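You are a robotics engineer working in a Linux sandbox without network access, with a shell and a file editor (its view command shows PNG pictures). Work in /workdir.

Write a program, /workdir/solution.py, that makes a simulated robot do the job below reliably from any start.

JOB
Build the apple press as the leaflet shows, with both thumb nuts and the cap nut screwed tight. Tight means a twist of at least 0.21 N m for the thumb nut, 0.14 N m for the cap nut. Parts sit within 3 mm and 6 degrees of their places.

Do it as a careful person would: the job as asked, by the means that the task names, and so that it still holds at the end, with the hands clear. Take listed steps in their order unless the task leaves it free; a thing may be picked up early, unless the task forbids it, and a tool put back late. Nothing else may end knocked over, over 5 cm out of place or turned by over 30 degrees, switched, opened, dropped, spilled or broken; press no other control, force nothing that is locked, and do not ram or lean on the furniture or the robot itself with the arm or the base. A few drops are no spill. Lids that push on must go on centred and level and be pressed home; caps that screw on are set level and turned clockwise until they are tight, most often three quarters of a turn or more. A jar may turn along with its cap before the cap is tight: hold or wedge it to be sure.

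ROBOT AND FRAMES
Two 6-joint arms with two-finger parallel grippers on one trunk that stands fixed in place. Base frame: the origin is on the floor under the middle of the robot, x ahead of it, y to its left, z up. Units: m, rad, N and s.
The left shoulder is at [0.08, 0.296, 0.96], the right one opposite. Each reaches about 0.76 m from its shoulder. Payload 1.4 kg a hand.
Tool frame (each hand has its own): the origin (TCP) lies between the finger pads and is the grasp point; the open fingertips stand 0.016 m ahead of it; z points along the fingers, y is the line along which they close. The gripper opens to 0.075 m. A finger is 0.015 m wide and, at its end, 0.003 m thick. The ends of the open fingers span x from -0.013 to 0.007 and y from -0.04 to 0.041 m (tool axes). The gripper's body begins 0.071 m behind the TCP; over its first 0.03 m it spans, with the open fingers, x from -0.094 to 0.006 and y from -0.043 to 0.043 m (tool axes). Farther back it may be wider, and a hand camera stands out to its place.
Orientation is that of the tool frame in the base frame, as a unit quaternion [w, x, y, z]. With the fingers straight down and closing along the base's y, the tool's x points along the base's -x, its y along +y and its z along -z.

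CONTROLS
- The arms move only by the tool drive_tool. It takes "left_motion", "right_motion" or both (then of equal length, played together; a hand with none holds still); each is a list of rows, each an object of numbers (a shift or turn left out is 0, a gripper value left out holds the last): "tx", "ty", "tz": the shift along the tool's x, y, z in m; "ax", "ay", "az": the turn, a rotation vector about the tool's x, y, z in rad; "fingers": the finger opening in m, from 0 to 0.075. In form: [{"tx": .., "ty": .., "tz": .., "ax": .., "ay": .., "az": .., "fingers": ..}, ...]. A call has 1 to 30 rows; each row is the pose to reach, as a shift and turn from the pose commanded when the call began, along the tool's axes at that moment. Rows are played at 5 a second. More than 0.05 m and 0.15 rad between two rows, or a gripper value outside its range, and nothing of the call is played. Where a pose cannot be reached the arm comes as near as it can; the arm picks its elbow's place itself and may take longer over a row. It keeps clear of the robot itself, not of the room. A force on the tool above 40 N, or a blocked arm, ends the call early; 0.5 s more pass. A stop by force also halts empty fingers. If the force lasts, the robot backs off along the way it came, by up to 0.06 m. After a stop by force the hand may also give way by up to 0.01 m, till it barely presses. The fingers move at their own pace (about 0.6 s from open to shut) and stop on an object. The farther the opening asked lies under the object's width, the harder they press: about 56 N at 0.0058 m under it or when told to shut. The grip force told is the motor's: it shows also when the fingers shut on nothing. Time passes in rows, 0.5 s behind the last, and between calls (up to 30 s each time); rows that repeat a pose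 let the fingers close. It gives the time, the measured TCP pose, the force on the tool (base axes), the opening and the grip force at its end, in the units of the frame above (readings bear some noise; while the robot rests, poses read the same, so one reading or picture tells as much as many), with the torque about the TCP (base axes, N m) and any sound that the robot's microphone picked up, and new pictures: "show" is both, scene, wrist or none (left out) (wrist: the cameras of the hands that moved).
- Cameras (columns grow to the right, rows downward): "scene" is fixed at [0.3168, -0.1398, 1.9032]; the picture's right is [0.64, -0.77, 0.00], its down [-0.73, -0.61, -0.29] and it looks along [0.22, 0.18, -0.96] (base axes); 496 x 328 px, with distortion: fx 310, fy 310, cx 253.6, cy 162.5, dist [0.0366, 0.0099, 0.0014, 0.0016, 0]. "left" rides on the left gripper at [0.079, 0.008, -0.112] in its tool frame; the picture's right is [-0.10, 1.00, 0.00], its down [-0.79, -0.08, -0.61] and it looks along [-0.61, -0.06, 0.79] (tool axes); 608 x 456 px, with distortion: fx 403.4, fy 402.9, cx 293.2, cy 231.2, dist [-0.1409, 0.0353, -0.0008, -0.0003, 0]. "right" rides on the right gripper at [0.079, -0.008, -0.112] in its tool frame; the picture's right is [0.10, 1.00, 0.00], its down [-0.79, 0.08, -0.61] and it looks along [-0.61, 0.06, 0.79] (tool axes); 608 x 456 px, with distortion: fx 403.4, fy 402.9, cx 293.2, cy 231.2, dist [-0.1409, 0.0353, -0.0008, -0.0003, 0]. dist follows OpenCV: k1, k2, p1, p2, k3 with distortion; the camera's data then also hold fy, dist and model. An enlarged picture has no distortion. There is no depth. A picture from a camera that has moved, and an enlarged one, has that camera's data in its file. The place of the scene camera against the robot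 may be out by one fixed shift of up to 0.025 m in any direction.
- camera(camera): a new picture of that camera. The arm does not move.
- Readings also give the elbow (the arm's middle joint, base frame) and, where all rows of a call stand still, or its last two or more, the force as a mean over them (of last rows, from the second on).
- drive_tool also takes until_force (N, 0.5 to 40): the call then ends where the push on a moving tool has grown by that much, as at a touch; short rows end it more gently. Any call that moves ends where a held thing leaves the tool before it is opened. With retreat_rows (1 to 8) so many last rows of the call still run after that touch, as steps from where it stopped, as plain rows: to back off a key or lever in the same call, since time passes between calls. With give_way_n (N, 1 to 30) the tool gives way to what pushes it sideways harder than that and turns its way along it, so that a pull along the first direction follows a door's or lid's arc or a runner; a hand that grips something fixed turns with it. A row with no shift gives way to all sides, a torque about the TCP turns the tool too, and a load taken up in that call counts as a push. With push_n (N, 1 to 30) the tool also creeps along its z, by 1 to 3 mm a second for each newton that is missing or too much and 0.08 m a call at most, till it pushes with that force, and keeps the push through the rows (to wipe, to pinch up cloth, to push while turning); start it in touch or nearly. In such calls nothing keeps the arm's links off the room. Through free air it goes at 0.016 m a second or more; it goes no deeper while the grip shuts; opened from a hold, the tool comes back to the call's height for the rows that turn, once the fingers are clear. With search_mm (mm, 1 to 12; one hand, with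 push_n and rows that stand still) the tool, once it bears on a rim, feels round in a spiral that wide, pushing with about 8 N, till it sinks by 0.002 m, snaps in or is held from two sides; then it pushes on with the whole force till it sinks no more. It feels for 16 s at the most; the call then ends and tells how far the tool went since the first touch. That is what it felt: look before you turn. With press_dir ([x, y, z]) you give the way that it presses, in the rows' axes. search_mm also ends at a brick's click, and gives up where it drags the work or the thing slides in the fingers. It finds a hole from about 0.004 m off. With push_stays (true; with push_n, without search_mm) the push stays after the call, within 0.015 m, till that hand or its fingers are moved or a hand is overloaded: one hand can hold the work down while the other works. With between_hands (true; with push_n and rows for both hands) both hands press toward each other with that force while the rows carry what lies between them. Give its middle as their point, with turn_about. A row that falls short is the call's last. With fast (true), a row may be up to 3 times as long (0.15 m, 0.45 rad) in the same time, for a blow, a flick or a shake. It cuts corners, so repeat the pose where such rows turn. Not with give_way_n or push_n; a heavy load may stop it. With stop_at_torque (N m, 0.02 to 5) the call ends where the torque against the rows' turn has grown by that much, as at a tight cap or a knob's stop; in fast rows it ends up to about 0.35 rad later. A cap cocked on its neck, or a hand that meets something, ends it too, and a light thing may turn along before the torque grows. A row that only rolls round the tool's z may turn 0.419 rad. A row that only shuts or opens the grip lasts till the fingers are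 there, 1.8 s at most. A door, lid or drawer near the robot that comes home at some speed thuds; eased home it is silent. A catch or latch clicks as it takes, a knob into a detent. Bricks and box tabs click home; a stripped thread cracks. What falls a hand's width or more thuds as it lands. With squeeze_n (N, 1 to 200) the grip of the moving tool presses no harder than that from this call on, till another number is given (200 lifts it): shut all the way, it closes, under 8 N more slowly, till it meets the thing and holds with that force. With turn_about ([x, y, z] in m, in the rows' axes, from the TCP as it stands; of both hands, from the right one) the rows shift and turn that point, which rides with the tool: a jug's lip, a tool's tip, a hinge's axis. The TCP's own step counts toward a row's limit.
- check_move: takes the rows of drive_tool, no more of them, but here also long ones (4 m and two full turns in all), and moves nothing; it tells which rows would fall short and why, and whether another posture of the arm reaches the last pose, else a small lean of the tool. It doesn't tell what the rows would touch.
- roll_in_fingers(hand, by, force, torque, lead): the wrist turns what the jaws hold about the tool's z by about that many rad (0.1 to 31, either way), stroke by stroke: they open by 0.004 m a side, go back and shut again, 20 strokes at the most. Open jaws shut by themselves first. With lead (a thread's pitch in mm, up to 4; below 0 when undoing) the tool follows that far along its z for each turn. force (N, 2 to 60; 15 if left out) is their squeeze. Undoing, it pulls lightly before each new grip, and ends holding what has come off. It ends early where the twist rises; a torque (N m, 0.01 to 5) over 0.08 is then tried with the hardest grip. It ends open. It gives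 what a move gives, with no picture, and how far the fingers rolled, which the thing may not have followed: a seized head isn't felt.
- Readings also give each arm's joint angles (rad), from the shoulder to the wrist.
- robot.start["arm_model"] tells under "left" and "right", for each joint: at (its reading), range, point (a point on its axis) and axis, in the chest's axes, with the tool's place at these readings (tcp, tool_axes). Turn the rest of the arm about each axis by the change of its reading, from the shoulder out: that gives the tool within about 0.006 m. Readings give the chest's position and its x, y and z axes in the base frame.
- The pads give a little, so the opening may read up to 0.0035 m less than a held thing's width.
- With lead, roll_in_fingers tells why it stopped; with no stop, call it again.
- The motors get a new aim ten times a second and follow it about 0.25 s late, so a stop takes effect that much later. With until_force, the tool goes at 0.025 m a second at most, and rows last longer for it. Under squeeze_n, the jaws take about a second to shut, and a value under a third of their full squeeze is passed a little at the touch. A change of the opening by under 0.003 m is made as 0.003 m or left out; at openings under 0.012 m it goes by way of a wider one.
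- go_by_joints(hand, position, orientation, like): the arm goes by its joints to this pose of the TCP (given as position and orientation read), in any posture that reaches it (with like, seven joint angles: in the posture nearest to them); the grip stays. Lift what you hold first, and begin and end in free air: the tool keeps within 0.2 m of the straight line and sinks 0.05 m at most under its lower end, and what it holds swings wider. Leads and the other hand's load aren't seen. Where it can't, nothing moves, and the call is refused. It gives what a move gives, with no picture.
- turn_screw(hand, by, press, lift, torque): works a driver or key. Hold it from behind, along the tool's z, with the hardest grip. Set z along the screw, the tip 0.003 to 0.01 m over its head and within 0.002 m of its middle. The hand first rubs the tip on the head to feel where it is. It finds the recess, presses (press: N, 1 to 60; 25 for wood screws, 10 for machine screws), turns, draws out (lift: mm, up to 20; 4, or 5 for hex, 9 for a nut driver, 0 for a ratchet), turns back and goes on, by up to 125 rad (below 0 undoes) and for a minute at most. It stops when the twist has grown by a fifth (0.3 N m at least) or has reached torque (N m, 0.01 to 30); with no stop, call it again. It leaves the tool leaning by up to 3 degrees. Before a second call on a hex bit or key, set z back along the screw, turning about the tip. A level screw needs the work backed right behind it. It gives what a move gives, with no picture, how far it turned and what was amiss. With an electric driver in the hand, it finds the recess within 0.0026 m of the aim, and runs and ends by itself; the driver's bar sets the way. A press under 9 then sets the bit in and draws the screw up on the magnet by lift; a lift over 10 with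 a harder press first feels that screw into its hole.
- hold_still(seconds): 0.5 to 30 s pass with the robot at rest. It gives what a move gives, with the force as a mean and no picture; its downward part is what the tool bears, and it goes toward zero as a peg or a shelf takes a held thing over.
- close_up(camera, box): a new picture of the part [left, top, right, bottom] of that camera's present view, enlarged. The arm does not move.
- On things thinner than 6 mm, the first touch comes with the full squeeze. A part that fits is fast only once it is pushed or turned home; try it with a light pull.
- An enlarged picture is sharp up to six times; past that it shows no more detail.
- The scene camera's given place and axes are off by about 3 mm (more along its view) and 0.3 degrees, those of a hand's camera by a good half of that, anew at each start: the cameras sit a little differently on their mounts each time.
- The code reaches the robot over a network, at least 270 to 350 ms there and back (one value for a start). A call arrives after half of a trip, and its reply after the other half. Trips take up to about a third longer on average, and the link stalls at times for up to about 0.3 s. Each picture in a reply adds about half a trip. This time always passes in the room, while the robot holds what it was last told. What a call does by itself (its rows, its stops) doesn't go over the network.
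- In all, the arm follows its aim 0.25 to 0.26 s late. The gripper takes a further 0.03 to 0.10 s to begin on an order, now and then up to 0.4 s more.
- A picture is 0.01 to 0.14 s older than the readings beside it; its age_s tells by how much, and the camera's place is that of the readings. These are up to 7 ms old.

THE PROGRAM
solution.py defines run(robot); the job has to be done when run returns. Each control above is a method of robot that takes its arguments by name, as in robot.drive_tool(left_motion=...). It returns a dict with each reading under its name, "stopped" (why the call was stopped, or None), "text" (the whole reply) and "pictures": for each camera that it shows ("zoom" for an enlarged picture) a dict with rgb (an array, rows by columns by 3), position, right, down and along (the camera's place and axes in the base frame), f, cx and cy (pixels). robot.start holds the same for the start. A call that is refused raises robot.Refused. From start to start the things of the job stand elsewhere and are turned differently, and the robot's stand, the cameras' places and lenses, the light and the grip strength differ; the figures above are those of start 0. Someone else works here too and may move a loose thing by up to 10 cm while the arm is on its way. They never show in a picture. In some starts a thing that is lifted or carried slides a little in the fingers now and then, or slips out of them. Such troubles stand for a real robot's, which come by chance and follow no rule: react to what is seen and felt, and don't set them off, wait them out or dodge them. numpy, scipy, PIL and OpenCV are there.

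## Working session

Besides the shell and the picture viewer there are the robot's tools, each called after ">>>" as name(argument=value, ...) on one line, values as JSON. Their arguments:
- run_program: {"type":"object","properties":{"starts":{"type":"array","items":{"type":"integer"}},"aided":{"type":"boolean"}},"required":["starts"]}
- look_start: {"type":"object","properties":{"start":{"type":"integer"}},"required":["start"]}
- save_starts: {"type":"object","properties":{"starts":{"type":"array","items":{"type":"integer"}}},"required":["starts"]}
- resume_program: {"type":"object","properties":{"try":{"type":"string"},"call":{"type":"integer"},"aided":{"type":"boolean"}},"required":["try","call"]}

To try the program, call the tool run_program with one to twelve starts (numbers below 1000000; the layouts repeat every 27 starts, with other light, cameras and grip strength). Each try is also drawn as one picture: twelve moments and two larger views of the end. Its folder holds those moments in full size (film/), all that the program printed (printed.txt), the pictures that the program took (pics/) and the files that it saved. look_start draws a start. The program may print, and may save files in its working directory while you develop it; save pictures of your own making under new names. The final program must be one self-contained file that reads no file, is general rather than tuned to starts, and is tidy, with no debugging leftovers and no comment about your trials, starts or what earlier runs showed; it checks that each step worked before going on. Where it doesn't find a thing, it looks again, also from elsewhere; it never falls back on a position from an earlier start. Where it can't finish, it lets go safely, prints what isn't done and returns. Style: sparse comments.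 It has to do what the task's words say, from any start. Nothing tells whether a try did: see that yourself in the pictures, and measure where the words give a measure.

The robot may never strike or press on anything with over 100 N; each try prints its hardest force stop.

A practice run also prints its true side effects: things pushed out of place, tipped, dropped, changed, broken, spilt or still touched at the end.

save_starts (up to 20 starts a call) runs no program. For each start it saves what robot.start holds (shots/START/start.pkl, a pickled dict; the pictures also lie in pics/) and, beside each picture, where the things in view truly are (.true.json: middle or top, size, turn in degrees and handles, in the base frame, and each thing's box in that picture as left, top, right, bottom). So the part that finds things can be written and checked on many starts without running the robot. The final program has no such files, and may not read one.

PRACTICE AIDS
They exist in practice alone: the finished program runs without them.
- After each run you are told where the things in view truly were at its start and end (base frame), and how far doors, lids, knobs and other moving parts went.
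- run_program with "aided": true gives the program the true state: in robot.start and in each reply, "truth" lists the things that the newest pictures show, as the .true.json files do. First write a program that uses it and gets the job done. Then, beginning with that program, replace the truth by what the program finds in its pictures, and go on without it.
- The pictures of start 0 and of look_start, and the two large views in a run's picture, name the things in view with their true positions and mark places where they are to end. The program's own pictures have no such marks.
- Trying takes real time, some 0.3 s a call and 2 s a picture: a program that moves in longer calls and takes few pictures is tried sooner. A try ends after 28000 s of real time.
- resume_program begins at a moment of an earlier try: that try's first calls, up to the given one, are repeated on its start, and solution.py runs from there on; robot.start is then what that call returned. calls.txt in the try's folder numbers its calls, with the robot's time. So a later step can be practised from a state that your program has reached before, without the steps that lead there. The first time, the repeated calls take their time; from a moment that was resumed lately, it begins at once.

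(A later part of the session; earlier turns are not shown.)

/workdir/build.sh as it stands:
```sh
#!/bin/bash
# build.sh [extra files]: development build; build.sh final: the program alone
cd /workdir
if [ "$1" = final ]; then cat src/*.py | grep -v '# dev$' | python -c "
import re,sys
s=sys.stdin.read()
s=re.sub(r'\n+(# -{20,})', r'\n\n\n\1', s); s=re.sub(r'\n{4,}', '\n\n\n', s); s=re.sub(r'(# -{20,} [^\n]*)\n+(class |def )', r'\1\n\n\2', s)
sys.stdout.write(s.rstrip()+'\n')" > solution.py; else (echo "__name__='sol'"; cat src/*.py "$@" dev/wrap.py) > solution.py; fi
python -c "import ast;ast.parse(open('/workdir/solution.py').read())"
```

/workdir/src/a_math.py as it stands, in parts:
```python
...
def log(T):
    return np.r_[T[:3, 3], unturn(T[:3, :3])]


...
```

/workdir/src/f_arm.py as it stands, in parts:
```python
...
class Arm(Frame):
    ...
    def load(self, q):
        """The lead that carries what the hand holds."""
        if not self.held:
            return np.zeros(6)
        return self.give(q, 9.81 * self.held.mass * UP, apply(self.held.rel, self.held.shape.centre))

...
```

```bash
cd /workdir && ls runs/044_start134 runs/044_start134/film && ls runs/044_start134/pics | wc -l && cat runs/044_start134/printed.txt && head -5 runs/044_start134/calls.txt && awk 'NR>430' runs/044_start134/calls.txt | cut -c1-200 | head -220
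```

```text
runs/044_start134:
calls.txt
film
film.png
pics
printed.txt
solution.py

runs/044_start134/film:
00_0s.png
01_44s.png
02_81s.png
03_160s.png
04_266s.png
05_412s.png
06_569s.png
07_786s.png
08_975s.png
09_1202s.png
10_1407s.png
11_1718s.png
420
The apple press is built.
1 0.2 s camera
2 1.5 s close_up
3 6.0 s drive_tool
4 6.3 s camera
5 10.7 s drive_tool
431 871.2 s drive_tool
432 876.0 s drive_tool
433 881.5 s drive_tool
434 882.7 s drive_tool
435 887.2 s drive_tool
436 887.5 s close_up
437 888.1 s close_up
438 891.2 s drive_tool
439 892.3 s drive_tool
440 892.6 s close_up
441 893.1 s close_up
442 895.8 s drive_tool
443 897.6 s drive_tool
444 901.4 s drive_tool
445 903.2 s drive_tool
446 904.2 s drive_tool
447 905.8 s drive_tool
448 908.5 s drive_tool
449 912.9 s drive_tool
450 919.5 s drive_tool
451 919.9 s close_up
452 923.2 s drive_tool
453 924.3 s drive_tool
454 924.7 s close_up
455 925.2 s close_up
456 929.3 s drive_tool
457 933.2 s drive_tool
458 936.7 s drive_tool
459 940.9 s drive_tool
460 944.5 s drive_tool
461 948.4 s drive_tool
462 951.9 s drive_tool
463 955.7 s drive_tool
464 959.2 s drive_tool
465 963.0 s drive_tool
466 966.7 s drive_tool
467 971.0 s drive_tool
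468 974.7 s drive_tool
469 978.5 s drive_tool
470 982.1 s drive_tool
471 986.0 s drive_tool
472 989.7 s drive_tool
473 993.8 s drive_tool
474 997.5 s drive_tool
475 1001.4 s drive_tool
476 1005.0 s drive_tool
477 1009.0 s drive_tool
478 1012.7 s drive_tool
479 1016.5 s drive_tool
480 1020.1 s drive_tool
481 1024.0 s drive_tool
482 1027.5 s drive_tool
483 1031.3 s drive_tool
484 1032.3 s drive_tool
485 1032.7 s close_up
486 1033.2 s close_up
487 1035.3 s drive_tool
488 1039.8 s drive_tool
489 1041.1 s drive_tool
490 1044.6 s drive_tool
491 1046.0 s drive_tool
492 1047.7 s drive_tool
493 1048.9 s drive_tool
494 1050.0 s go_by_joints
495 1051.7 s drive_tool
496 1053.4 s drive_tool
497 1055.4 s drive_tool
498 1056.6 s drive_tool
499 1059.0 s drive_tool
500 1060.0 s drive_tool
501 1060.3 s close_up
502 1060.9 s close_up
503 1077.4 s drive_tool
504 1077.7 s close_up
505 1080.6 s drive_tool
506 1082.2 s drive_tool
507 1083.5 s drive_tool
508 1085.8 s drive_tool
509 1091.4 s drive_tool
510 1094.1 s drive_tool
511 1095.1 s drive_tool
512 1096.3 s drive_tool
513 1098.8 s drive_tool
514 1099.2 s close_up
515 1105.8 s drive_tool
516 1106.8 s go_by_joints
517 1110.6 s drive_tool
518 1111.0 s close_up
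519 1113.4 s drive_tool
520 1113.7 s close_up
521 1116.4 s drive_tool
522 1118.0 s drive_tool
523 1120.3 s drive_tool
524 1124.8 s drive_tool
525 1129.6 s drive_tool
526 1129.9 s close_up
527 1130.6 s close_up
528 1134.0 s drive_tool
529 1135.1 s drive_tool
530 1135.4 s close_up
531 1135.9 s close_up
532 1138.5 s drive_tool
533 1140.3 s drive_tool
534 1140.7 s close_up
535 1141.2 s close_up
536 1143.8 s drive_tool
537 1146.7 s drive_tool
538 1148.6 s drive_tool
539 1149.7 s drive_tool
540 1150.9 s drive_tool
541 1153.8 s drive_tool
542 1158.4 s drive_tool
543 1164.1 s drive_tool
544 1164.5 s close_up
545 1168.0 s drive_tool
546 1169.1 s drive_tool
547 1169.5 s close_up
548 1170.0 s close_up
549 1174.5 s drive_tool
550 1178.5 s drive_tool
551 1182.2 s drive_tool
552 1186.3 s drive_tool
553 1190.0 s drive_tool
554 1194.0 s drive_tool
555 1197.8 s drive_tool
556 1201.9 s drive_tool
557 1205.6 s drive_tool
558 1209.7 s drive_tool
559 1213.6 s drive_tool
560 1217.7 s drive_tool
561 1221.4 s drive_tool
562 1225.5 s drive_tool
563 1229.4 s drive_tool
564 1233.5 s drive_tool
565 1237.3 s drive_tool
566 1241.3 s drive_tool
567 1245.1 s drive_tool
568 1249.1 s drive_tool
569 1252.9 s drive_tool
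570 1256.7 s drive_tool
571 1260.5 s drive_tool
572 1264.4 s drive_tool
573 1268.2 s drive_tool
574 1272.0 s drive_tool
575 1273.3 s drive_tool
576 1273.7 s close_up
577 1274.2 s close_up
578 1276.6 s drive_tool
579 1282.1 s drive_tool
580 1283.4 s drive_tool
581 1286.8 s drive_tool
582 1288.6 s drive_tool
583 1293.3 s drive_tool
584 1294.5 s drive_tool
585 1295.6 s go_by_joints
586 1298.9 s drive_tool
587 1300.3 s drive_tool
588 1302.3 s drive_tool
589 1304.4 s drive_tool
590 1306.5 s drive_tool
591 1308.5 s drive_tool
592 1310.6 s drive_tool
593 1311.9 s drive_tool
594 1314.1 s drive_tool
595 1315.4 s drive_tool
596 1317.1 s drive_tool
597 1321.3 s drive_tool
598 1322.5 s drive_tool
599 1323.7 s go_by_joints
600 1326.7 s drive_tool
601 1328.0 s drive_tool
602 1330.0 s drive_tool
603 1332.1 s drive_tool
604 1334.2 s drive_tool
605 1336.2 s drive_tool
606 1338.3 s drive_tool
607 1339.5 s drive_tool
608 1341.8 s drive_tool
609 1343.0 s drive_tool
610 1347.2 s drive_tool
611 1348.5 s drive_tool
612 1349.5 s go_by_joints
613 1352.8 s drive_tool
614 1354.2 s drive_tool
615 1356.3 s drive_tool
616 1358.3 s drive_tool
617 1360.4 s drive_tool
618 1362.4 s drive_tool
619 1364.5 s drive_tool
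620 1366.1 s drive_tool
621 1368.2 s drive_tool
622 1369.2 s drive_tool
623 1369.6 s close_up
624 1370.1 s close_up
625 1372.0 s go_by_joints
626 1375.9 s drive_tool
627 1376.2 s close_up
628 1379.2 s drive_tool
629 1380.5 s drive_tool
630 1382.8 s drive_tool
631 1387.0 s drive_tool
632 1392.8 s drive_tool
633 1396.8 s drive_tool
634 1397.2 s close_up
635 1397.7 s close_up
636 1401.1 s drive_tool
637 1402.1 s drive_tool
638 1402.5 s close_up
639 1403.0 s close_up
640 1405.4 s drive_tool
641 1407.3 s drive_tool
642 1409.4 s drive_tool
643 1410.5 s drive_tool
644 1410.8 s close_up
645 1411.3 s close_up
646 1414.0 s drive_tool
647 1415.9 s drive_tool
648 1417.7 s drive_tool
649 1420.2 s drive_tool
650 1421.3 s drive_tool
```

View /workdir/runs/044_start134/film.png

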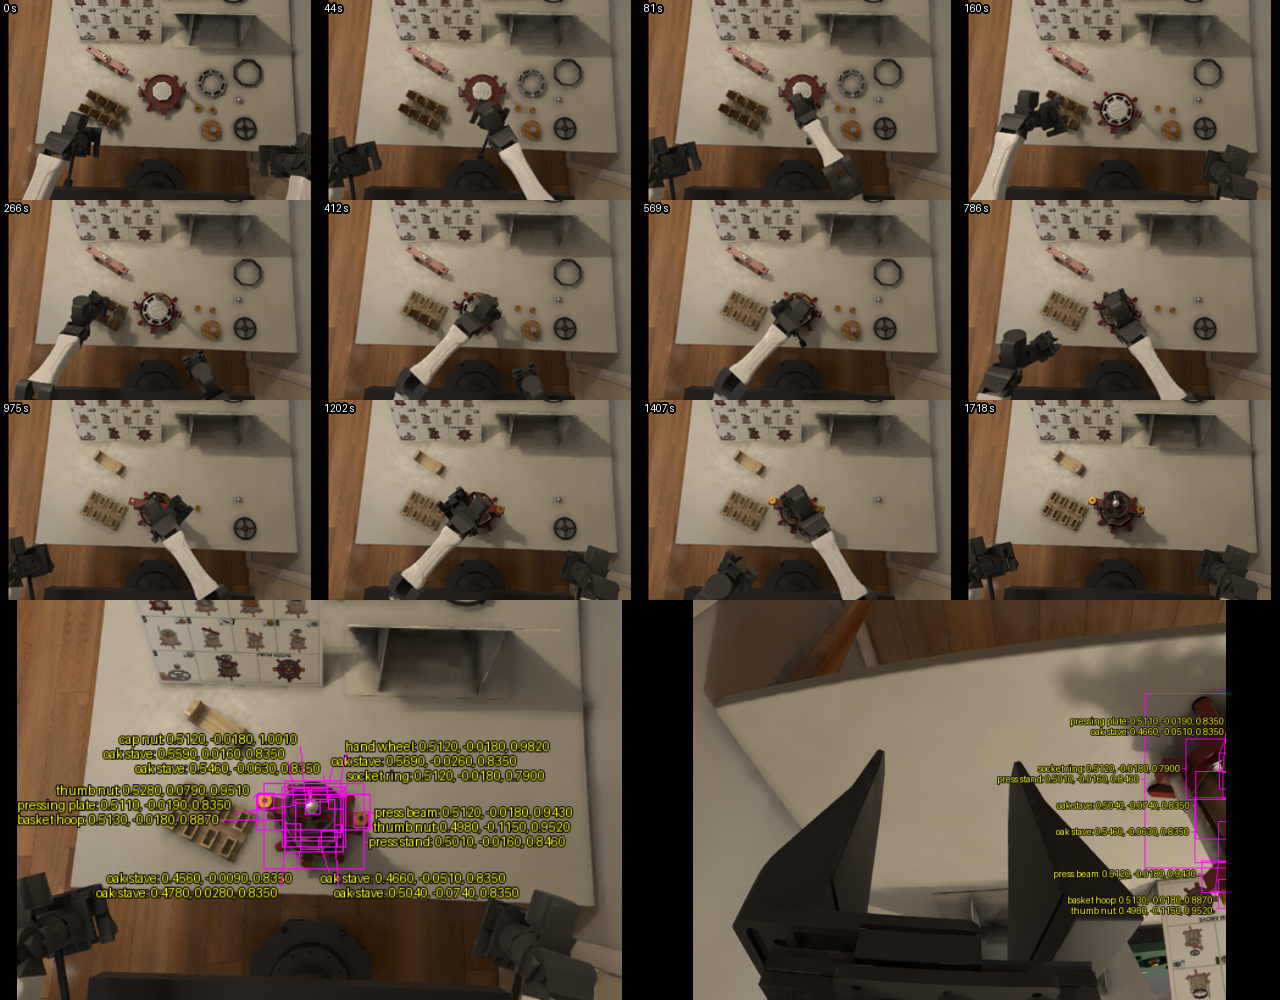

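```bash
cd /workdir && ls runs/044_start134/pics | grep png | tail -90 | tr '\n' ' '; echo; ls runs | tail -60 | tr '\n' ' '; cat tmp/n.sh; cat dev/wrap.py; cat go.sh
```

```text
393_zoom.png 394_zoom.png 400_zoom.png 401_zoom.png 406_zoom.png 407_zoom.png 409_zoom.png 410_zoom.png 417_zoom.png 418_zoom.png 420_zoom.png 422_zoom.png 431_zoom.png 432_zoom.png 436_zoom.png 437_zoom.png 442_zoom.png 443_zoom.png 448_zoom.png 449_zoom.png 451_left.png 453_left.png 461_zoom.png 462_left.png 465_zoom.png 466_left.png 475_zoom.png 476_left.png 478_zoom.png 487_zoom.png 488_zoom.png 491_zoom.png 492_zoom.png 502_zoom.png 506_zoom.png 507_zoom.png 539_zoom.png 540_zoom.png 555_zoom.png 556_zoom.png 558_zoom.png 569_zoom.png 573_zoom.png 575_zoom.png 581_zoom.png 582_zoom.png 585_zoom.png 586_zoom.png 590_zoom.png 591_zoom.png 600_zoom.png 603_zoom.png 604_zoom.png 634_zoom.png 635_zoom.png 682_zoom.png 683_zoom.png 686_zoom.png 693_zoom.png 694_zoom.png 697_zoom.png 698_zoom.png 704_zoom.png 705_zoom.png 713_zoom.png 714_zoom.png 716_zoom.png 724_zoom.png 725_zoom.png 728_zoom.png 729_zoom.png 739_zoom.png 741_zoom.png 744_zoom.png 745_zoom.png 786_zoom.png 787_zoom.png 809_zoom.png 810_zoom.png 811_zoom.png 812_zoom.png 814_zoom.png 816_zoom.png 824_zoom.png 827_zoom.png 828_zoom.png 839_zoom.png 840_zoom.png 841_zoom.png 842_zoom.png 
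038_start50 038_start51 038_start52 039_start54 039_start55 039_start57 039_start61 039_start67 039_start68 039_start69 039_start70 039_start72 039_start74 039_start76 039_start77 040_start28 040_start31 040_start33 040_start35 040_start39 040_start44 040_start48 040_start52 041_start100 041_start101 041_start102 041_start103 041_start104 041_start105 041_start106 041_start107 041_start108 041_start109 041_start110 041_start111 042_start103 043_start112 043_start113 043_start114 043_start115 043_start116 043_start117 043_start118 043_start119 043_start120 043_start121 043_start122 043_start123 044_start124 044_start125 044_start126 044_start127 044_start128 044_start129 044_start130 044_start131 044_start132 044_start133 044_start134 044_start135 #!/bin/bash
# n.sh RUN FROM [TO]
awk -v a=$2 -v b=${3:-99999} '{n=substr($1,2,length($1)-2)+0; if (n>=a && n<=b) print}' /workdir/runs/$1*/notes.txt | grep -v 'proposal\|None stops so far' | sed 's/ [0-9.]*s$//; s/, / /g; s/  */ /g' | cut -c1-170


# ---- development only
import pickle, time, sys, types, traceback
np.set_printoptions(precision=3, suppress=True, linewidth=170)
_m = types.ModuleType('sol'); _m.__dict__.update(globals()); sys.modules['sol'] = _m
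LOG = []; T0 = time.time()
class Recorder:
    def __init__(self, robot):
        self.__dict__.update(robot=robot, start=robot.start, Refused=robot.Refused, n=0, t=0, truth={})
        LOG.append(('start', {}, self.pack(robot.start), 0))
    def pack(self, r):
        return {k: (v if k != 'pictures' else {c: {a: (b if a != 'rgb' else cv2.imencode('.png', b, [16, 1])[1]) for a, b in p.items()} for c, p in v.items()}) for k, v in r.items()}
    def __getattr__(self, name):
        def call(**kw):
            t = time.time()
            try: r = getattr(self.robot, name)(**kw)
            except self.Refused as e:
                self.n += 1; LOG.append((name, kw, {'refused': str(e)}, 0)); print('REFUSED', name, e); raise
            self.n += 1; self.t = r.get('time_s', self.t)
            LOG.append((name, kw, self.pack(r), time.time() - t))
            extra = [l for l in r['text'].split('\n') if not l.startswith(('left_', 'right_', 'time_s', 'chest', 'truth', 'left joints', 'right joints', 'stops so far'))] if name not in ('camera', 'close_up') else []
            if r.get('stopped') or extra: note(f'  {name}:', r.get('stopped'), '|'.join(extra)[:300])
            return r
        return call
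    def __reduce__(self): return (_same_robot, ())
def _same_robot(): return _m.ROBOT
_m._same_robot = _same_robot; _m.Recorder = Recorder
NOTES = sys.stdout if 'Fake' in sys.modules['__main__'].__dict__ or 'glob' in sys.modules['__main__'].__dict__ else open('notes.txt', 'w')
def note(*a): print(f'[{_m.ROBOT.n}] {_m.ROBOT.t:.0f}s', *a, flush=True, file=sys.stdout if NOTES.name != 'notes.txt' else NOTES)
def tell(*a): note(*a); print(f'[{_m.ROBOT.n}] {_m.ROBOT.t:.0f}s', *a, flush=True)
def mmdeg(T): return np.round(log(T) / np.r_[[MM] * 3, [DEG] * 3], 1).tolist()
def checkpoint(obj, name):
    pickle.dump(obj, open(f'ck_{_m.ROBOT.n:04d}_{name}.pkl', 'wb'))
_NAMED = {k: v for k, v in globals().items() if isinstance(v, Kind)}
def _named(k): return _NAMED[k]
def _shape(k): return hand(k * MM) if isinstance(k, int) else _NAMED[k].shape
_m._named, _m._shape = _named, _shape
Kind.__reduce__ = lambda self: (_named, ([k for k, v in _NAMED.items() if v is self][0],))
Shape.__reduce__ = lambda self: (_shape, (([k for k, v in _NAMED.items() if v.shape is self] + [k for k, v in HANDS.items() if v is self])[0],))
MOVES = []
_follow = Arm.follow
def follow(self, path, *a, **k):
    q0 = self.angles.copy(); r = _follow(self, path, *a, **k)
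    MOVES.append(dict(n=_m.ROBOT.n, side=self.side, q0=q0, path=np.array(path), cmd=self.command.copy(), q=self.q.copy(), ang=self.angles, drive=self.drive.copy(), fr=self.friction.copy(), bias=self.bias.copy(), held=self.held and self.held.name, free=k.get('lead') is None, miss=log(inv(self.place(path[-1])) @ self.T), dp=self.T[:3, 3] - self.place(path[-1])[:3, 3]))
    return r
Arm.follow = _follow2 = follow
_observe = World.observe
HOOK = None; SEEN = []
def observe(self, view, body, *a, **k):
    t = time.process_time(); m = _observe(self, view, body, *a, **k)
    if m.count >= 12: note(f'  see {view.camera.name} f{view.f[0]:.0f} {body.name}: n={m.count} q={m.quality:.2f} s={m.surprise:.1f}', 'ok' if m.good else 'BAD', mmdeg(inv(m.prior) @ m.T), f'{time.process_time() - t:.2f}s')
    a = view.camera.parent
    SEEN.append(dict(n=_m.ROBOT.n, cam=view.camera.name, body=body.name, id=body.states.start, good=m.good, q=m.quality, s=m.surprise, count=m.count, T=m.T, prior=m.prior, S=m.S, info=m.information,
                     camT=view.camera.T.copy(), all=[(b.kind, b.T.copy(), b is body) for b in self.bodies], hands=[(x.hand.shape, x.T.copy()) for x in self.arms],
                     joints=a and a.q.copy(), play=a and a.play.copy(), drive=a and a.drive.copy(), held=a and a.held and a.held.name))
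    if HOOK: HOOK(self, view, body, m)
    return m
World.observe = observe
_run = run
def run(robot):
    _m.ROBOT = Recorder(robot)
    try:
        _run(_m.ROBOT)
    finally:
        if type(robot).__name__ != 'Fake': pickle.dump((LOG, MOVES), open('log.pkl', 'wb')); pickle.dump(SEEN, open('seen.pkl', 'wb'))
#!/bin/bash
# go.sh UNTIL [RUN STEPNAME]: development build that stops after a step, optionally resuming after one
cd /workdir
if [ -n "$2" ]; then CK=$(ls /workdir/runs/$2*/ck_*_$3.pkl | head -1); echo $CK; else CK=""; fi
echo -e "\nUNTIL = '$1'\nRESUME = '$CK'" > tmp/cfg.py
./build.sh tmp/cfg.py dev/steps.py $4
```

```bash
cd /workdir && python - <<'E'
import cv2, numpy as np
d='runs/044_start134/pics/'
names=['506','507','539','540','555','556']
ims=[cv2.imread(d+n+'_zoom.png') for n in names]
print([i.shape for i in ims])
ims=[cv2.putText(cv2.resize(i,(608,456)),n,(5,20),0,0.7,(0,255,255),2) for i,n in zip(ims,names)]
cv2.imwrite('tmp/v134.png',np.vstack([np.hstack(ims[0:2]),np.hstack(ims[2:4]),np.hstack(ims[4:6])]))
E
cat dev/steps.py; grep -n "dev$" src/j_screw.py; grep -h "twist\|tight\|gauge\|height" runs/043_start11[2-4]/notes.txt | head -80
```

```text
[(454, 608, 3), (454, 608, 3), (454, 608, 3), (454, 608, 3), (454, 608, 3), (454, 608, 3)]


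def run(robot):
    if 'arm_model' in robot.start and robot.start.get('time_s', 1) < 0.5:
        job = Job(robot)
    else:
        job = upgrade(pickle.load(open(RESUME, 'rb')))
        robot.n = int(RESUME.split('ck_')[1][:4])
    NAMES = ['look', 'stand', 'ring'] + [f'stave{k}' for k in range(1, 9)] + 'hoop plate beam nut1 nut2 wheel cap clear'.split()
    for name, (_, step) in list(zip(NAMES, job.steps()))[job.progress:]:
        if name in globals().get('SKIP', ()): continue
        note('STEP', name)
        trouble = job.attempt(step)
        if trouble:
            tell('GAVE UP', name, trouble); job.abandon(); break
        job.progress += 1
        checkpoint(job, name)
        if name == UNTIL:
            break
    tell('END', name, f'real {time.time() - T0:.0f}')


def upgrade(job):
    for arm in job.world.arms:
        arm.__dict__.setdefault('extra', np.zeros((2, 6))); arm.__dict__.setdefault('shut', False)
    job.__dict__.setdefault('surely_table', (np.array([job.__dict__.get('edge', 0.37), -0.5]), np.array([0.8, 0.4]))); job.__dict__.setdefault('missing', [])
    for b in job.world.bodies:
        b.__dict__.setdefault('seat', b.rel if b.parent and b.parent.kind is not RACK else None); b.__dict__.setdefault('haunts', []); b.__dict__.setdefault('tried', []); b.__dict__.setdefault('upset', False); b.__dict__.setdefault('nominal', b.rel); b.__dict__.setdefault('mouths', [b.kind.sunk])
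    return job
14:        note('screw', self.arm.side, self.nut.name, f'pitch {self.grip.pitch / DEG:.0f}', self.first / DEG, self.last / DEG)  # dev
23:        start = arm.T  # dev
26:        note('  twist', round(self.span / DEG), round(yaw_of(start @ inv(arm.T)) / DEG), reply['stopped'], reply[arm.side + '_wrist_torque'])  # dev
48:        note('  ready', round(height / MM, 1), (miss / MM).round(1), self.arm.width)  # dev
111:            note('  proof', round(yaw_of(start @ inv(arm.T)) / DEG), reply[arm.side + '_wrist_torque'][2])  # dev
142:            note('  height', round(height / MM, 2))  # dev
[378] 765s   twist 110 109 None [0.02, 0.24, 0.12]
[404] 822s   height 7.72
[433] 922s   height 0.89
[435] 930s   twist 130 129 None [-0.06, 0.32, 0.13]
[439] 942s   twist 130 129 None [0.02, 0.17, 0.1]
[443] 951s   twist 130 60 stopped in row 7 (right hand): the torque grew by the amount asked; the commanded pose is now the measured one [-0.01, -0.16, -0.52]
[476] 1013s   twist 60 59 None [-0.07, 0.13, 0.17]
[487] 1034s   height 8.26
[518] 1149s   height 0.86
[520] 1157s   twist 130 129 None [0.15, 0.23, 0.1]
[525] 1170s   twist 130 106 stopped in row 11 (left hand): the torque grew by the amount asked; the commanded pose is now the measured one [0.01, 0.05, -0.28]
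[596] 1308s   twist 90 89 None [-0.01, 0.21, 0.11]
[610] 1332s   height 6.62
[645] 1450s   height 0.58
[647] 1456s   twist 110 86 stopped in row 9 (right hand): the torque grew by the amount asked; the commanded pose is now the measured one [0.05, 0.17, -0.09]
[660] 1482s   twist 110 74 stopped in row 8 (right hand): the torque grew by the amount asked; the commanded pose is now the measured one [-0.14, 0.11, -0.35]
[394] 814s   twist 130 129 None [0.15, 0.24, 0.12]
[404] 832s   height 7.86
[433] 939s   height 0.87
[435] 946s   twist 130 129 None [0.15, 0.26, 0.11]
[440] 959s   twist 130 126 stopped in row 13 (right hand): the torque grew by the amount asked; the commanded pose is now the measured one [0.05, 0.05, -0.26]
[479] 1033s   twist 110 109 None [0.17, 0.16, 0.11]
[493] 1060s   height 7.78
[522] 1159s   height 0.82
[524] 1166s   twist 130 130 None [0.14, 0.18, 0.11]
[529] 1180s   twist 130 130 None [0.16, 0.11, 0.11]
[534] 1189s   twist 130 37 stopped in row 6 (left hand): the torque grew by the amount asked; the commanded pose is now the measured one [-0.09, 0.01, -0.41]
[594] 1306s   twist 90 89 None [0.07, 0.19, 0.13]
[607] 1329s   height 6.54
[640] 1442s   height 1.32
[642] 1448s   twist 110 91 stopped in row 10 (right hand): the torque grew by the amount asked; the commanded pose is now the measured one [-0.02, -0.15, -0.09]
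[655] 1476s   twist 110 110 None [0.24, 0.18, 0.14]
[659] 1488s   twist 110 109 None [0.15, 0.12, 0.1]
[663] 1497s   twist 110 64 stopped in row 7 (right hand): the torque grew by the amount asked; the commanded pose is now the measured one [0.02, -0.2, -0.36]
[691] 1540s   height 0.05
[693] 1546s   twist 110 9 stopped in row 4 (right hand): the torque grew by the amount asked; the commanded pose is now the measured one [-0.1, -0.12, -0.27]
[385] 812s   twist 90 89 None [0.06, 0.1, 0.11]
[399] 839s   height 8.14
[430] 954s   height 0.82
[432] 962s   twist 130 129 None [-0.05, 0.22, 0.1]
[436] 974s   twist 130 94 stopped in row 10 (right hand): the torque grew by the amount asked; the commanded pose is now the measured one [0.06, 0.11, -0.43]
[475] 1046s   twist 60 59 None [-0.02, 0.07, 0.15]
[488] 1071s   height 8.44
[519] 1178s   height 1.18
[521] 1186s   twist 130 129 None [0.05, 0.16, 0.11]
[525] 1195s   twist 130 82 stopped in row 10 (left hand): the torque grew by the amount asked; the commanded pose is now the measured one [0.02, 0.05, -0.62]
[585] 1316s   twist 80 79 None [0.09, -0.01, 0.12]
[596] 1339s   height 6.78
[631] 1456s   height 0.63
[633] 1463s   twist 110 109 None [0.09, 0.14, 0.12]
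[637] 1474s   twist 110 109 None [0.13, 0.17, 0.17]
[641] 1482s   twist 110 22 stopped in row 5 (left hand): the torque grew by the amount asked; the commanded pose is now the measured one [0.01, 0.0, -0.31]
[677] 1547s   height -0.15
[679] 1553s   twist 110 22 stopped in row 4 (left hand): the torque grew by the amount asked; the commanded pose is now the measured one [0.19, -0.1, -0.29]
```

View /workdir/tmp/v134.png

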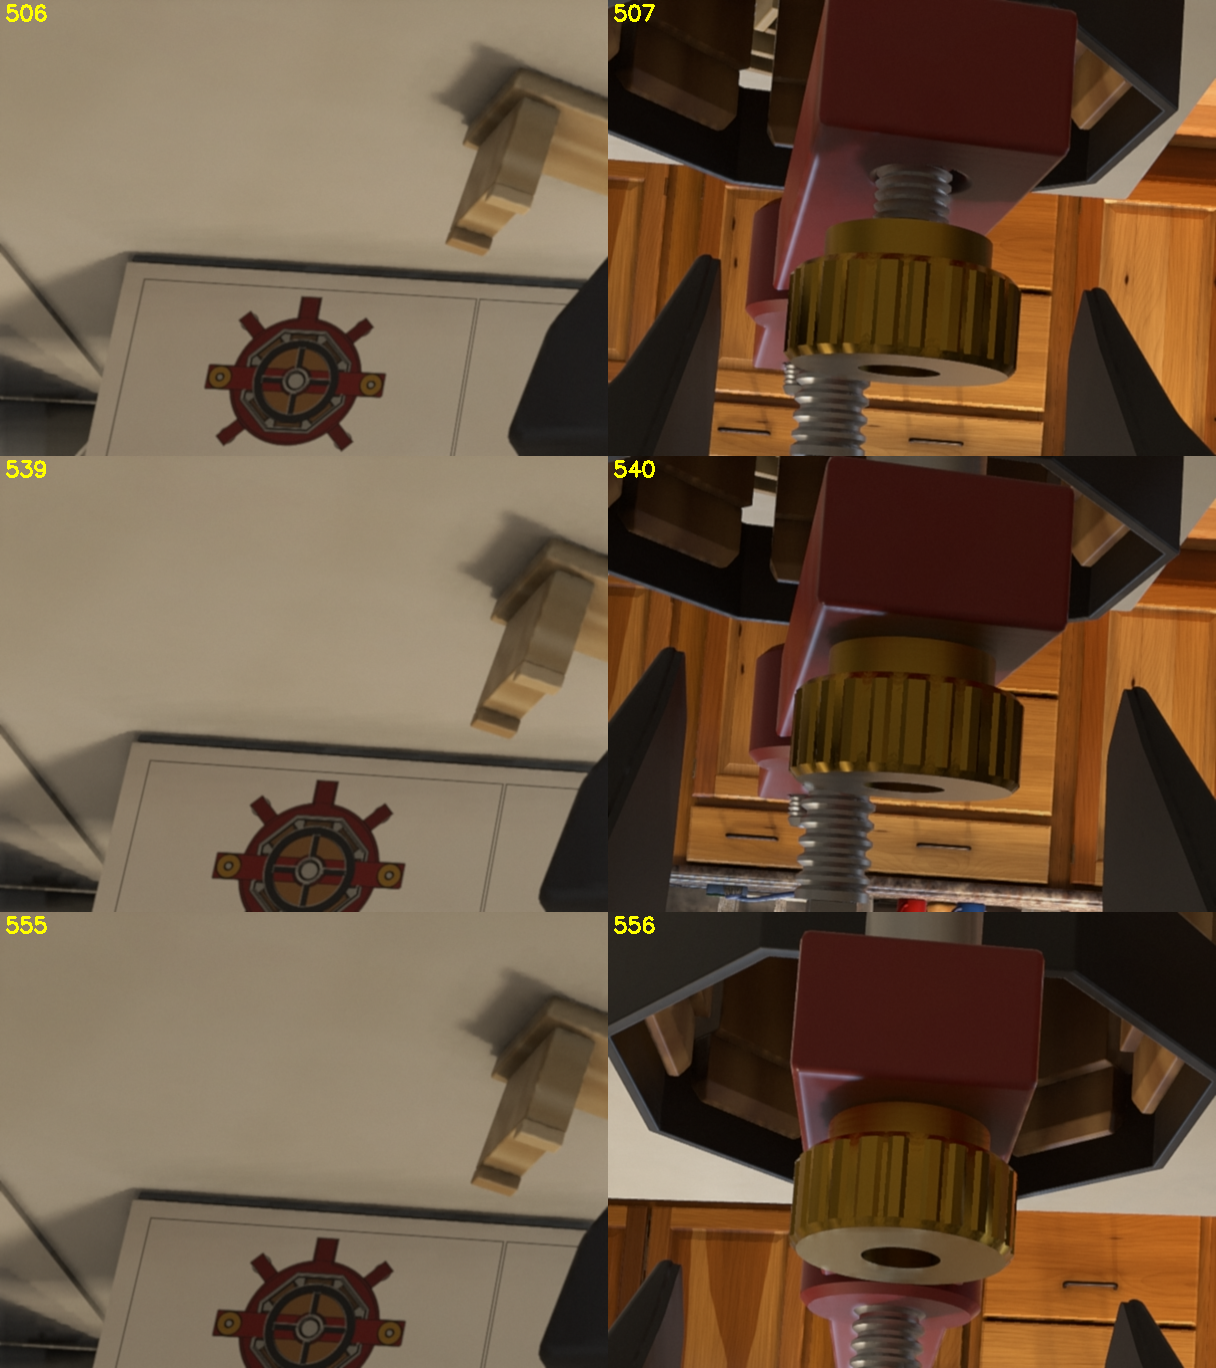

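```bash
cd /workdir && for r in runs/043_start*; do echo -n "$r: "; grep -h "STEP nut\|STEP cap\|proof" $r/notes.txt | sed 's/.*STEP /| /; s/.*proof //' | awk '{printf "%s ", (NF==2 && $1!="|") ? $1":"$2 : $0}'; echo; done; python - <<'E'
import glob, pickle, os, sys, types
m=types.ModuleType('sol'); sys.modules['sol']=m
for r in sorted(glob.glob('runs/*/log.pkl')):
    if os.path.getsize(r)>0:
        with open(r,'rb') as f: b=f.read(3000000)
        if b'truth' in b: print(r, os.path.getsize(r)//1000000)
E
```

```text
runs/043_start112: | nut1 5:0.53 | nut2 6:0.34 12:0.56 | cap 7:0.09 14:0.13 21:0.12 28:0.15 35:0.1 6:0.58 
runs/043_start113: | nut1 6:0.18 13:0.39 19:0.57 | nut2 6:0.29 13:0.44 20:0.5 | cap 7:0.1 14:0.09 21:0.13 28:0.16 35:0.09 5:0.82 5:0.71 
runs/043_start114: | nut1 6:0.2 13:0.42 19:0.45 26:0.69 | nut2 5:0.35 13:0.29 19:0.41 25:0.75 | cap 7:0.17 13:0.37 19:0.78 7:0.19 13:0.4 19:0.75 
runs/043_start115: | nut1 6:0.47 12:0.85 | nut2 7:0.36 13:0.53 | cap 5:0.78 
runs/043_start116: | nut1 6:0.41 12:0.59 | nut2 6:0.32 14:0.22 20:0.44 26:0.69 | cap 7:0.16 14:0.33 20:0.54 6:0.36 14:0.22 20:0.39 26:0.64 
runs/043_start117: | nut1 7:0.1 13:0.12 21:0.11 28:0.14 34:0.18 7:0.12 14:0.14 20:0.15 27:0.16 35:0.13 6:0.34 12:0.6 | nut2 5:0.52 | cap 7:0.13 13:0.44 7:0.22 12:0.46 
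runs/043_start118: | nut1 5:0.66 | nut2 7:0.02 12:0.41 18:0.66 | cap 7:0.24 13:0.45 7:0.21 13:0.45 
runs/043_start119: | nut1 6:0.36 14:0.21 19:0.63 | nut2 7:0.12 14:0.23 20:0.32 27:0.54 | cap 7:0.07 14:0.11 21:0.12 28:0.1 35:0.11 6:0.34 13:0.27 20:0.42 
runs/043_start120: | nut1 6:0.17 12:0.48 19:0.66 | nut2 5:0.49 | cap 6:0.32 13:0.63 
runs/043_start121: | nut1 6:0.54 | nut2 7:0.37 12:0.69 | cap 7:0.06 14:0.32 20:0.55 7:0.24 13:0.35 20:0.52 
runs/043_start122: | nut1 7:0.12 14:0.08 20:0.15 28:0.1 35:0.1 6:0.14 14:0.17 20:0.3 27:0.37 33:0.59 | nut2 7:0.31 13:0.55 | cap 6:0.44 6:0.33 12:0.76 
runs/043_start123: | nut1 6:0.23 13:0.39 19:0.56 | nut2 6:0.41 12:0.51 | cap 6:0.3 13:0.3 20:0.44 6:0.38 12:0.65 
runs/005_start0/log.pkl 0
runs/007_start0/log.pkl 17
runs/008_start12/log.pkl 4
runs/008_start19/log.pkl 4
runs/009_start0/log.pkl 18
runs/009_start16/log.pkl 19
runs/009_start25/log.pkl 16
runs/009_start7/log.pkl 18
runs/010_start0/log.pkl 2
runs/011_start0/log.pkl 0
runs/013_start0/log.pkl 0
runs/015_start0/log.pkl 8
runs/015_start9/log.pkl 8
runs/016_start9/log.pkl 16
runs/018_start0/log.pkl 11
runs/018_start3/log.pkl 10
runs/020_start0/log.pkl 1
runs/020_start9/log.pkl 1
runs/021_start0/log.pkl 11
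runs/021_start3/log.pkl 10
runs/022_start0/log.pkl 16
runs/022_start3/log.pkl 17
runs/023_start0/log.pkl 1
runs/024_start0/log.pkl 24
runs/024_start3/log.pkl 64
runs/025_start3/log.pkl 23
runs/026_start0/log.pkl 1
runs/027_start3/log.pkl 11
runs/028_start0/log.pkl 2
runs/029_start0/log.pkl 1
runs/030_start3/log.pkl 10
runs/032_start3/log.pkl 19
runs/033_start3/log.pkl 13
runs/034_start28/log.pkl 90
runs/034_start34/log.pkl 65
runs/034_start43/log.pkl 96
runs/034_start47/log.pkl 65
runs/035_start10/log.pkl 27
runs/035_start11/log.pkl 27
runs/035_start13/log.pkl 23
runs/035_start14/log.pkl 25
runs/035_start15/log.pkl 31
runs/035_start17/log.pkl 11
runs/035_start18/log.pkl 25
runs/035_start2/log.pkl 28
runs/035_start21/log.pkl 24
runs/035_start4/log.pkl 26
runs/035_start5/log.pkl 24
runs/035_start6/log.pkl 23
runs/036_start17/log.pkl 6
runs/037_start22/log.pkl 80
runs/037_start23/log.pkl 55
runs/037_start24/log.pkl 57
runs/037_start26/log.pkl 70
runs/037_start29/log.pkl 110
runs/037_start31/log.pkl 76
runs/037_start32/log.pkl 77
runs/037_start33/log.pkl 75
runs/037_start35/log.pkl 72
runs/037_start36/log.pkl 77
runs/037_start37/log.pkl 70
runs/037_start38/log.pkl 77
runs/038_start39/log.pkl 67
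runs/038_start40/log.pkl 56
runs/038_start41/log.pkl 120
runs/038_start42/log.pkl 80
runs/038_start44/log.pkl 66
runs/038_start45/log.pkl 79
runs/038_start46/log.pkl 94
runs/038_start48/log.pkl 77
runs/038_start49/log.pkl 82
runs/038_start50/log.pkl 77
runs/038_start51/log.pkl 73
runs/038_start52/log.pkl 76
runs/039_start54/log.pkl 30
runs/039_start55/log.pkl 70
runs/039_start57/log.pkl 75
runs/039_start61/log.pkl 71
runs/039_start67/log.pkl 76
runs/039_start68/log.pkl 79
runs/039_start69/log.pkl 82
runs/039_start70/log.pkl 97
runs/039_start72/log.pkl 77
runs/039_start74/log.pkl 88
runs/039_start76/log.pkl 74
runs/039_start77/log.pkl 67
runs/040_start28/log.pkl 123
runs/040_start31/log.pkl 12
runs/040_start33/log.pkl 12
runs/040_start35/log.pkl 101
runs/040_start39/log.pkl 41
runs/040_start44/log.pkl 146
runs/040_start48/log.pkl 120
runs/040_start52/log.pkl 113
runs/042_start103/log.pkl 22
```

```bash
cd /workdir && cat > tmp/phase.py <<'E'
import glob, pickle, os, sys, types, numpy as np
m=types.ModuleType('sol'); sys.modules['sol']=m
first=True
out={}
for r in sorted(glob.glob('runs/03[789]*/log.pkl')+glob.glob('runs/040*/log.pkl')):
    try: LOG,_=pickle.load(open(r,'rb'))
    except Exception as e: print(r,e); continue
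    rows=[]
    for n,(name,kw,rep,_) in enumerate(LOG):
        t=rep.get('truth')
        if t and first: print(t[:3] if isinstance(t,list) else t); first=False
        if t: rows.append((n,name,t))
    out[r]=rows
pickle.dump(out,open('tmp/truths.pkl','wb'))
E
python tmp/phase.py | cut -c1-1500
```

```text
[{'name': 'press stand', 'centre': [0.616, 0.031, 0.846], 'size': [0.228, 0.2, 0.212], 'yaw': -90.0, 'tilt': 0, 'foot_top_z': [0.74, 0.952]}, {'name': 'socket ring', 'centre': [0.67, -0.177, 0.75], 'size': [0.135, 0.135, 0.02], 'yaw': -85.0, 'tilt': 0, 'foot_top_z': [0.74, 0.76]}, {'name': 'oak stave', 'centre': [0.444, 0.381, 0.805], 'size': [0.014, 0.035, 0.11], 'yaw': -93.0, 'tilt': 0, 'foot_top_z': [0.75, 0.86]}]
```

```bash
cd /workdir && cat > tmp/phase2.py <<'E'
import pickle, numpy as np
out=pickle.load(open('tmp/truths.pkl','rb'))
w=lambda a:(a+180)%360-180
for r,rows in out.items():
    seq={1:[],-1:[]}; st=None
    for n,name,t in rows:
        s=[x for x in t if x['name']=='press stand']
        if s: st=s[0]
        for x in t:
            if x['name']=='thumb nut' and 0.945<x['centre'][2]<0.9625 and st and abs(np.hypot(x['centre'][0]-st['centre'][0],x['centre'][1]-st['centre'][1])-0.099)<0.01:
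                side=1 if x['centre'][1]>st['centre'][1] else -1
                e=(int((x['yaw']-st['yaw'])%360), round((x['centre'][2]-0.951)*1000), x['foot_top_z'])
                if not seq[side] or abs(w(seq[side][-1][1][0]-e[0]))>2 or seq[side][-1][1][1]!=e[1]: seq[side].append((n,e))
    for side in (-1,1):
        if seq[side]: print(r[5:16],side,' '.join(f"{e[0]}@{e[1]}({round((e[2][0]-0.943)*1000)},{round((e[2][1]-0.96)*1000)})" for n,e in seq[side][-6:]))
E
python tmp/phase2.py | cut -c1-170
```

```text
037_start22 -1 348@3(2,2) 234@2(2,2) 117@2(1,1) 359@1(1,1) 233@1(0,0) 153@0(0,0)
037_start22 1 299@3(2,2) 184@2(2,2) 69@2(1,1) 309@1(1,1) 178@1(0,0) 120@0(0,0)
037_start24 -1 326@3(2,2) 207@2(2,2) 79@2(1,1) 310@1(0,0) 186@0(0,0) 177@0(0,0)
037_start26 -1 349@1(1,1) 352@1(1,1) 224@1(0,0) 228@1(0,0) 186@0(0,0) 180@0(0,0)
037_start26 1 24@1(1,1) 46@1(1,1) 278@1(0,0) 293@1(0,0) 181@0(0,0) 172@0(0,0)
037_start29 -1 74@3(2,2) 318@2(2,2) 198@2(1,1) 68@1(1,1) 301@1(0,0) 191@0(0,0)
037_start29 1 349@1(1,1) 358@1(1,1) 245@1(0,0) 250@1(0,0) 197@0(0,0) 194@0(0,0)
037_start31 -1 118@2(1,1) 0@1(1,1) 7@1(1,1) 264@1(0,0) 159@0(0,0) 141@0(0,0)
037_start31 1 245@2(2,2) 126@2(1,1) 358@1(1,1) 233@1(0,0) 180@0(0,0) 176@0(0,0)
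037_start32 -1 322@1(1,1) 343@1(1,1) 244@1(0,0) 257@1(0,0) 180@0(0,0) 176@0(0,0)
037_start32 1 148@2(1,1) 35@1(1,1) 271@1(0,0) 277@1(0,0) 192@0(0,0) 188@0(0,0)
037_start33 -1 357@1(1,1) 4@1(1,1) 256@1(0,0) 262@1(0,0) 184@0(0,0) 171@0(0,0)
037_start33 1 126@2(1,1) 5@1(1,1) 235@1(0,0) 149@0(0,0) 155@0(0,0) 149@0(0,0)
037_start35 -1 334@3(2,2) 212@2(2,2) 94@2(1,1) 326@1(1,1) 200@1(0,0) 166@0(0,0)
037_start35 1 345@1(1,1) 217@1(0,0) 224@1(0,0) 116@1(0,0) 127@1(0,0) 87@0(0,0)
037_start36 -1 20@1(1,1) 269@1(0,0) 278@1(1,1) 180@1(0,0) 187@1(0,0) 130@0(0,0)
037_start36 1 271@2(2,2) 145@2(1,1) 25@1(1,1) 257@1(0,0) 142@0(0,0) 139@0(0,0)
037_start37 -1 185@2(2,2) 62@2(1,1) 294@1(1,1) 299@1(1,1) 179@1(0,0) 145@0(0,0)
037_start37 1 14@3(2,2) 252@2(2,2) 124@2(1,1) 2@1(1,1) 235@1(0,0) 180@0(0,0)
037_start38 -1 28@1(1,1) 40@1(1,1) 271@1(0,0) 278@1(0,0) 151@0(0,0) 144@0(0,0)
037_start38 1 269@2(2,2) 150@2(1,1) 36@1(1,1) 270@1(0,0) 167@0(0,0) 162@0(0,0)
038_start39 -1 128@2(1,1) 37@1(1,1) 266@1(0,0) 292@1(0,0) 178@0(0,0) 168@0(0,0)
038_start39 1 261@2(2,2) 146@2(1,1) 27@1(1,1) 270@1(0,0) 164@0(0,0) 156@0(0,0)
038_start41 -1 314@1(0,0) 215@1(0,0) 219@1(0,0) 173@0(0,0) 173@3(2,3) 173@0(0,0)
038_start41 1 336@1(1,1) 212@1(0,0) 215@1(0,0) 171@0(0,0) 172@3(2,3) 172@0(0,0)
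038_start42 -1 36@2(1,1) 280@1(1,1) 162@1(0,0) 147@1(0,0) 128@0(0,0) 119@0(0,0)
038_start42 1 338@3(2,2) 220@2(2,2) 101@2(1,1) 331@1(0,1) 205@0(0,0) 193@0(0,0)
038_start44 -1 329@1(1,1) 334@1(1,1) 218@1(0,0) 221@1(0,0) 172@0(0,0) 166@0(0,0)
038_start44 1 4@1(1,1) 236@1(0,0) 246@1(0,0) 159@0(0,0) 162@0(0,0) 155@0(0,0)
038_start45 -1 185@2(2,2) 58@1(1,1) 61@1(1,1) 296@1(0,0) 175@0(0,0) 162@0(0,0)
038_start45 1 325@3(2,2) 207@2(2,2) 92@2(1,1) 338@1(1,1) 225@1(0,0) 174@0(0,0)
038_start46 -1 168@2(1,1) 41@1(1,1) 273@1(0,0) 277@1(0,0) 233@0(0,0) 227@0(0,0)
038_start46 1 37@1(1,1) 269@1(0,0) 282@1(0,0) 189@0(0,0) 192@0(0,0) 179@0(0,0)
038_start48 -1 280@2(2,2) 170@2(1,1) 44@1(1,1) 48@1(1,1) 281@1(0,0) 160@0(0,0)
038_start48 1 244@2(2,2) 139@2(1,1) 25@1(1,1) 278@1(1,1) 150@0(0,0) 135@0(0,0)
038_start49 -1 78@2(1,1) 311@1(1,1) 330@1(1,1) 220@1(0,0) 229@1(0,0) 161@0(0,0)
038_start49 1 283@2(2,2) 153@2(1,1) 35@1(1,1) 269@1(0,0) 157@0(0,0) 153@0(0,0)
038_start50 -1 338@3(2,2) 219@2(2,2) 90@2(1,1) 324@1(1,1) 195@0(0,0) 179@0(0,0)
038_start50 1 82@1(1,1) 102@1(1,1) 337@1(0,0) 353@1(1,1) 223@0(0,0) 207@0(0,0)
038_start51 -1 219@2(2,2) 102@2(1,1) 331@1(1,1) 338@1(1,1) 208@1(0,0) 180@0(0,0)
038_start51 1 176@2(1,1) 179@2(1,1) 50@1(1,1) 54@1(1,1) 282@1(0,0) 236@0(0,0)
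038_start52 -1 242@2(2,2) 127@2(1,1) 355@1(1,1) 358@1(1,1) 243@1(0,0) 216@0(0,0)
038_start52 1 140@2(1,1) 8@1(1,1) 20@1(1,1) 248@1(0,0) 252@1(0,0) 176@0(0,0)
039_start55 -1 27@1(1,1) 36@1(1,1) 266@1(0,0) 273@1(0,0) 171@0(0,0) 162@0(0,0)
039_start55 1 171@2(2,2) 39@2(1,1) 297@1(1,1) 300@1(1,1) 182@1(0,0) 131@0(0,0)
039_start57 -1 55@1(1,1) 60@1(1,1) 292@1(0,0) 298@1(0,0) 200@0(0,0) 192@0(0,0)
039_start57 1 139@2(1,1) 8@1(1,1) 21@1(1,1) 251@1(0,0) 258@1(0,0) 164@0(0,0)
039_start61 -1 47@1(1,1) 50@1(1,1) 284@1(0,0) 287@1(0,0) 184@0(0,0) 177@0(0,0)
039_start61 1 96@2(1,1) 331@1(1,1) 336@1(1,1) 211@1(0,0) 214@1(0,0) 154@0(0,0)
039_start67 -1 328@1(1,1) 201@1(0,0) 210@1(0,0) 180@0(0,0) 183@0(0,0) 178@0(0,0)
039_start67 1 298@1(1,1) 170@1(0,0) 175@1(0,0) 155@0(0,0) 158@0(0,0) 142@0(0,0)
039_start68 -1 328@1(1,1) 337@1(1,1) 207@1(0,0) 213@1(0,0) 183@0(0,0) 175@0(0,0)
039_start68 1 63@1(1,1) 298@1(0,0) 301@1(0,0) 203@0(0,0) 206@0(0,0) 194@0(0,0)
039_start69 -1 34@2(1,1) 37@2(1,1) 281@1(1,1) 284@1(1,1) 156@1(0,0) 113@0(0,0)
039_start69 1 207@2(1,1) 210@2(1,1) 86@1(1,1) 319@1(0,0) 207@0(0,0) 193@0(0,0)
039_start70 -1 185@2(1,1) 56@1(1,1) 63@1(1,1) 296@1(0,0) 302@1(0,0) 195@0(0,0)
039_start70 1 34@1(1,1) 39@1(1,1) 291@1(0,0) 296@1(0,0) 168@0(0,0) 161@0(0,0)
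039_start72 -1 331@3(2,2) 203@2(2,2) 75@2(1,1) 303@1(0,0) 183@0(0,0) 175@0(0,0)
039_start72 1 356@1(1,1) 224@1(0,0) 238@1(0,0) 213@1(0,0) 171@0(0,0) 166@0(0,0)
039_start74 -1 9@3(2,2) 240@2(2,2) 112@1(1,1) 343@1(0,0) 221@0(0,0) 214@0(0,0)
039_start74 1 107@2(1,1) 352@1(1,1) 356@1(1,1) 245@1(0,0) 254@1(0,0) 197@0(0,0)
039_start76 -1 41@1(1,1) 294@1(1,1) 304@1(1,1) 174@1(0,0) 192@1(0,0) 145@0(0,0)
039_start76 1 170@2(2,2) 42@2(1,1) 271@1(1,1) 143@0(0,0) 128@0(0,0) 125@0(0,0)
039_start77 -1 351@3(2,2) 221@2(2,2) 91@2(1,1) 324@1(0,0) 198@0(0,0) 191@0(0,0)
039_start77 1 47@1(1,1) 63@1(1,1) 306@1(0,0) 310@1(0,0) 205@0(0,0) 196@0(0,0)
040_start28 -1 53@9(8,9) 322@9(8,8)
040_start35 -1 68@9(8,9) 318@9(8,8)
040_start39 -1 79@9(8,9) 330@9(8,8)
040_start44 -1 57@9(8,9) 317@9(8,8)
040_start48 -1 35@9(8,9) 286@9(8,8)
```

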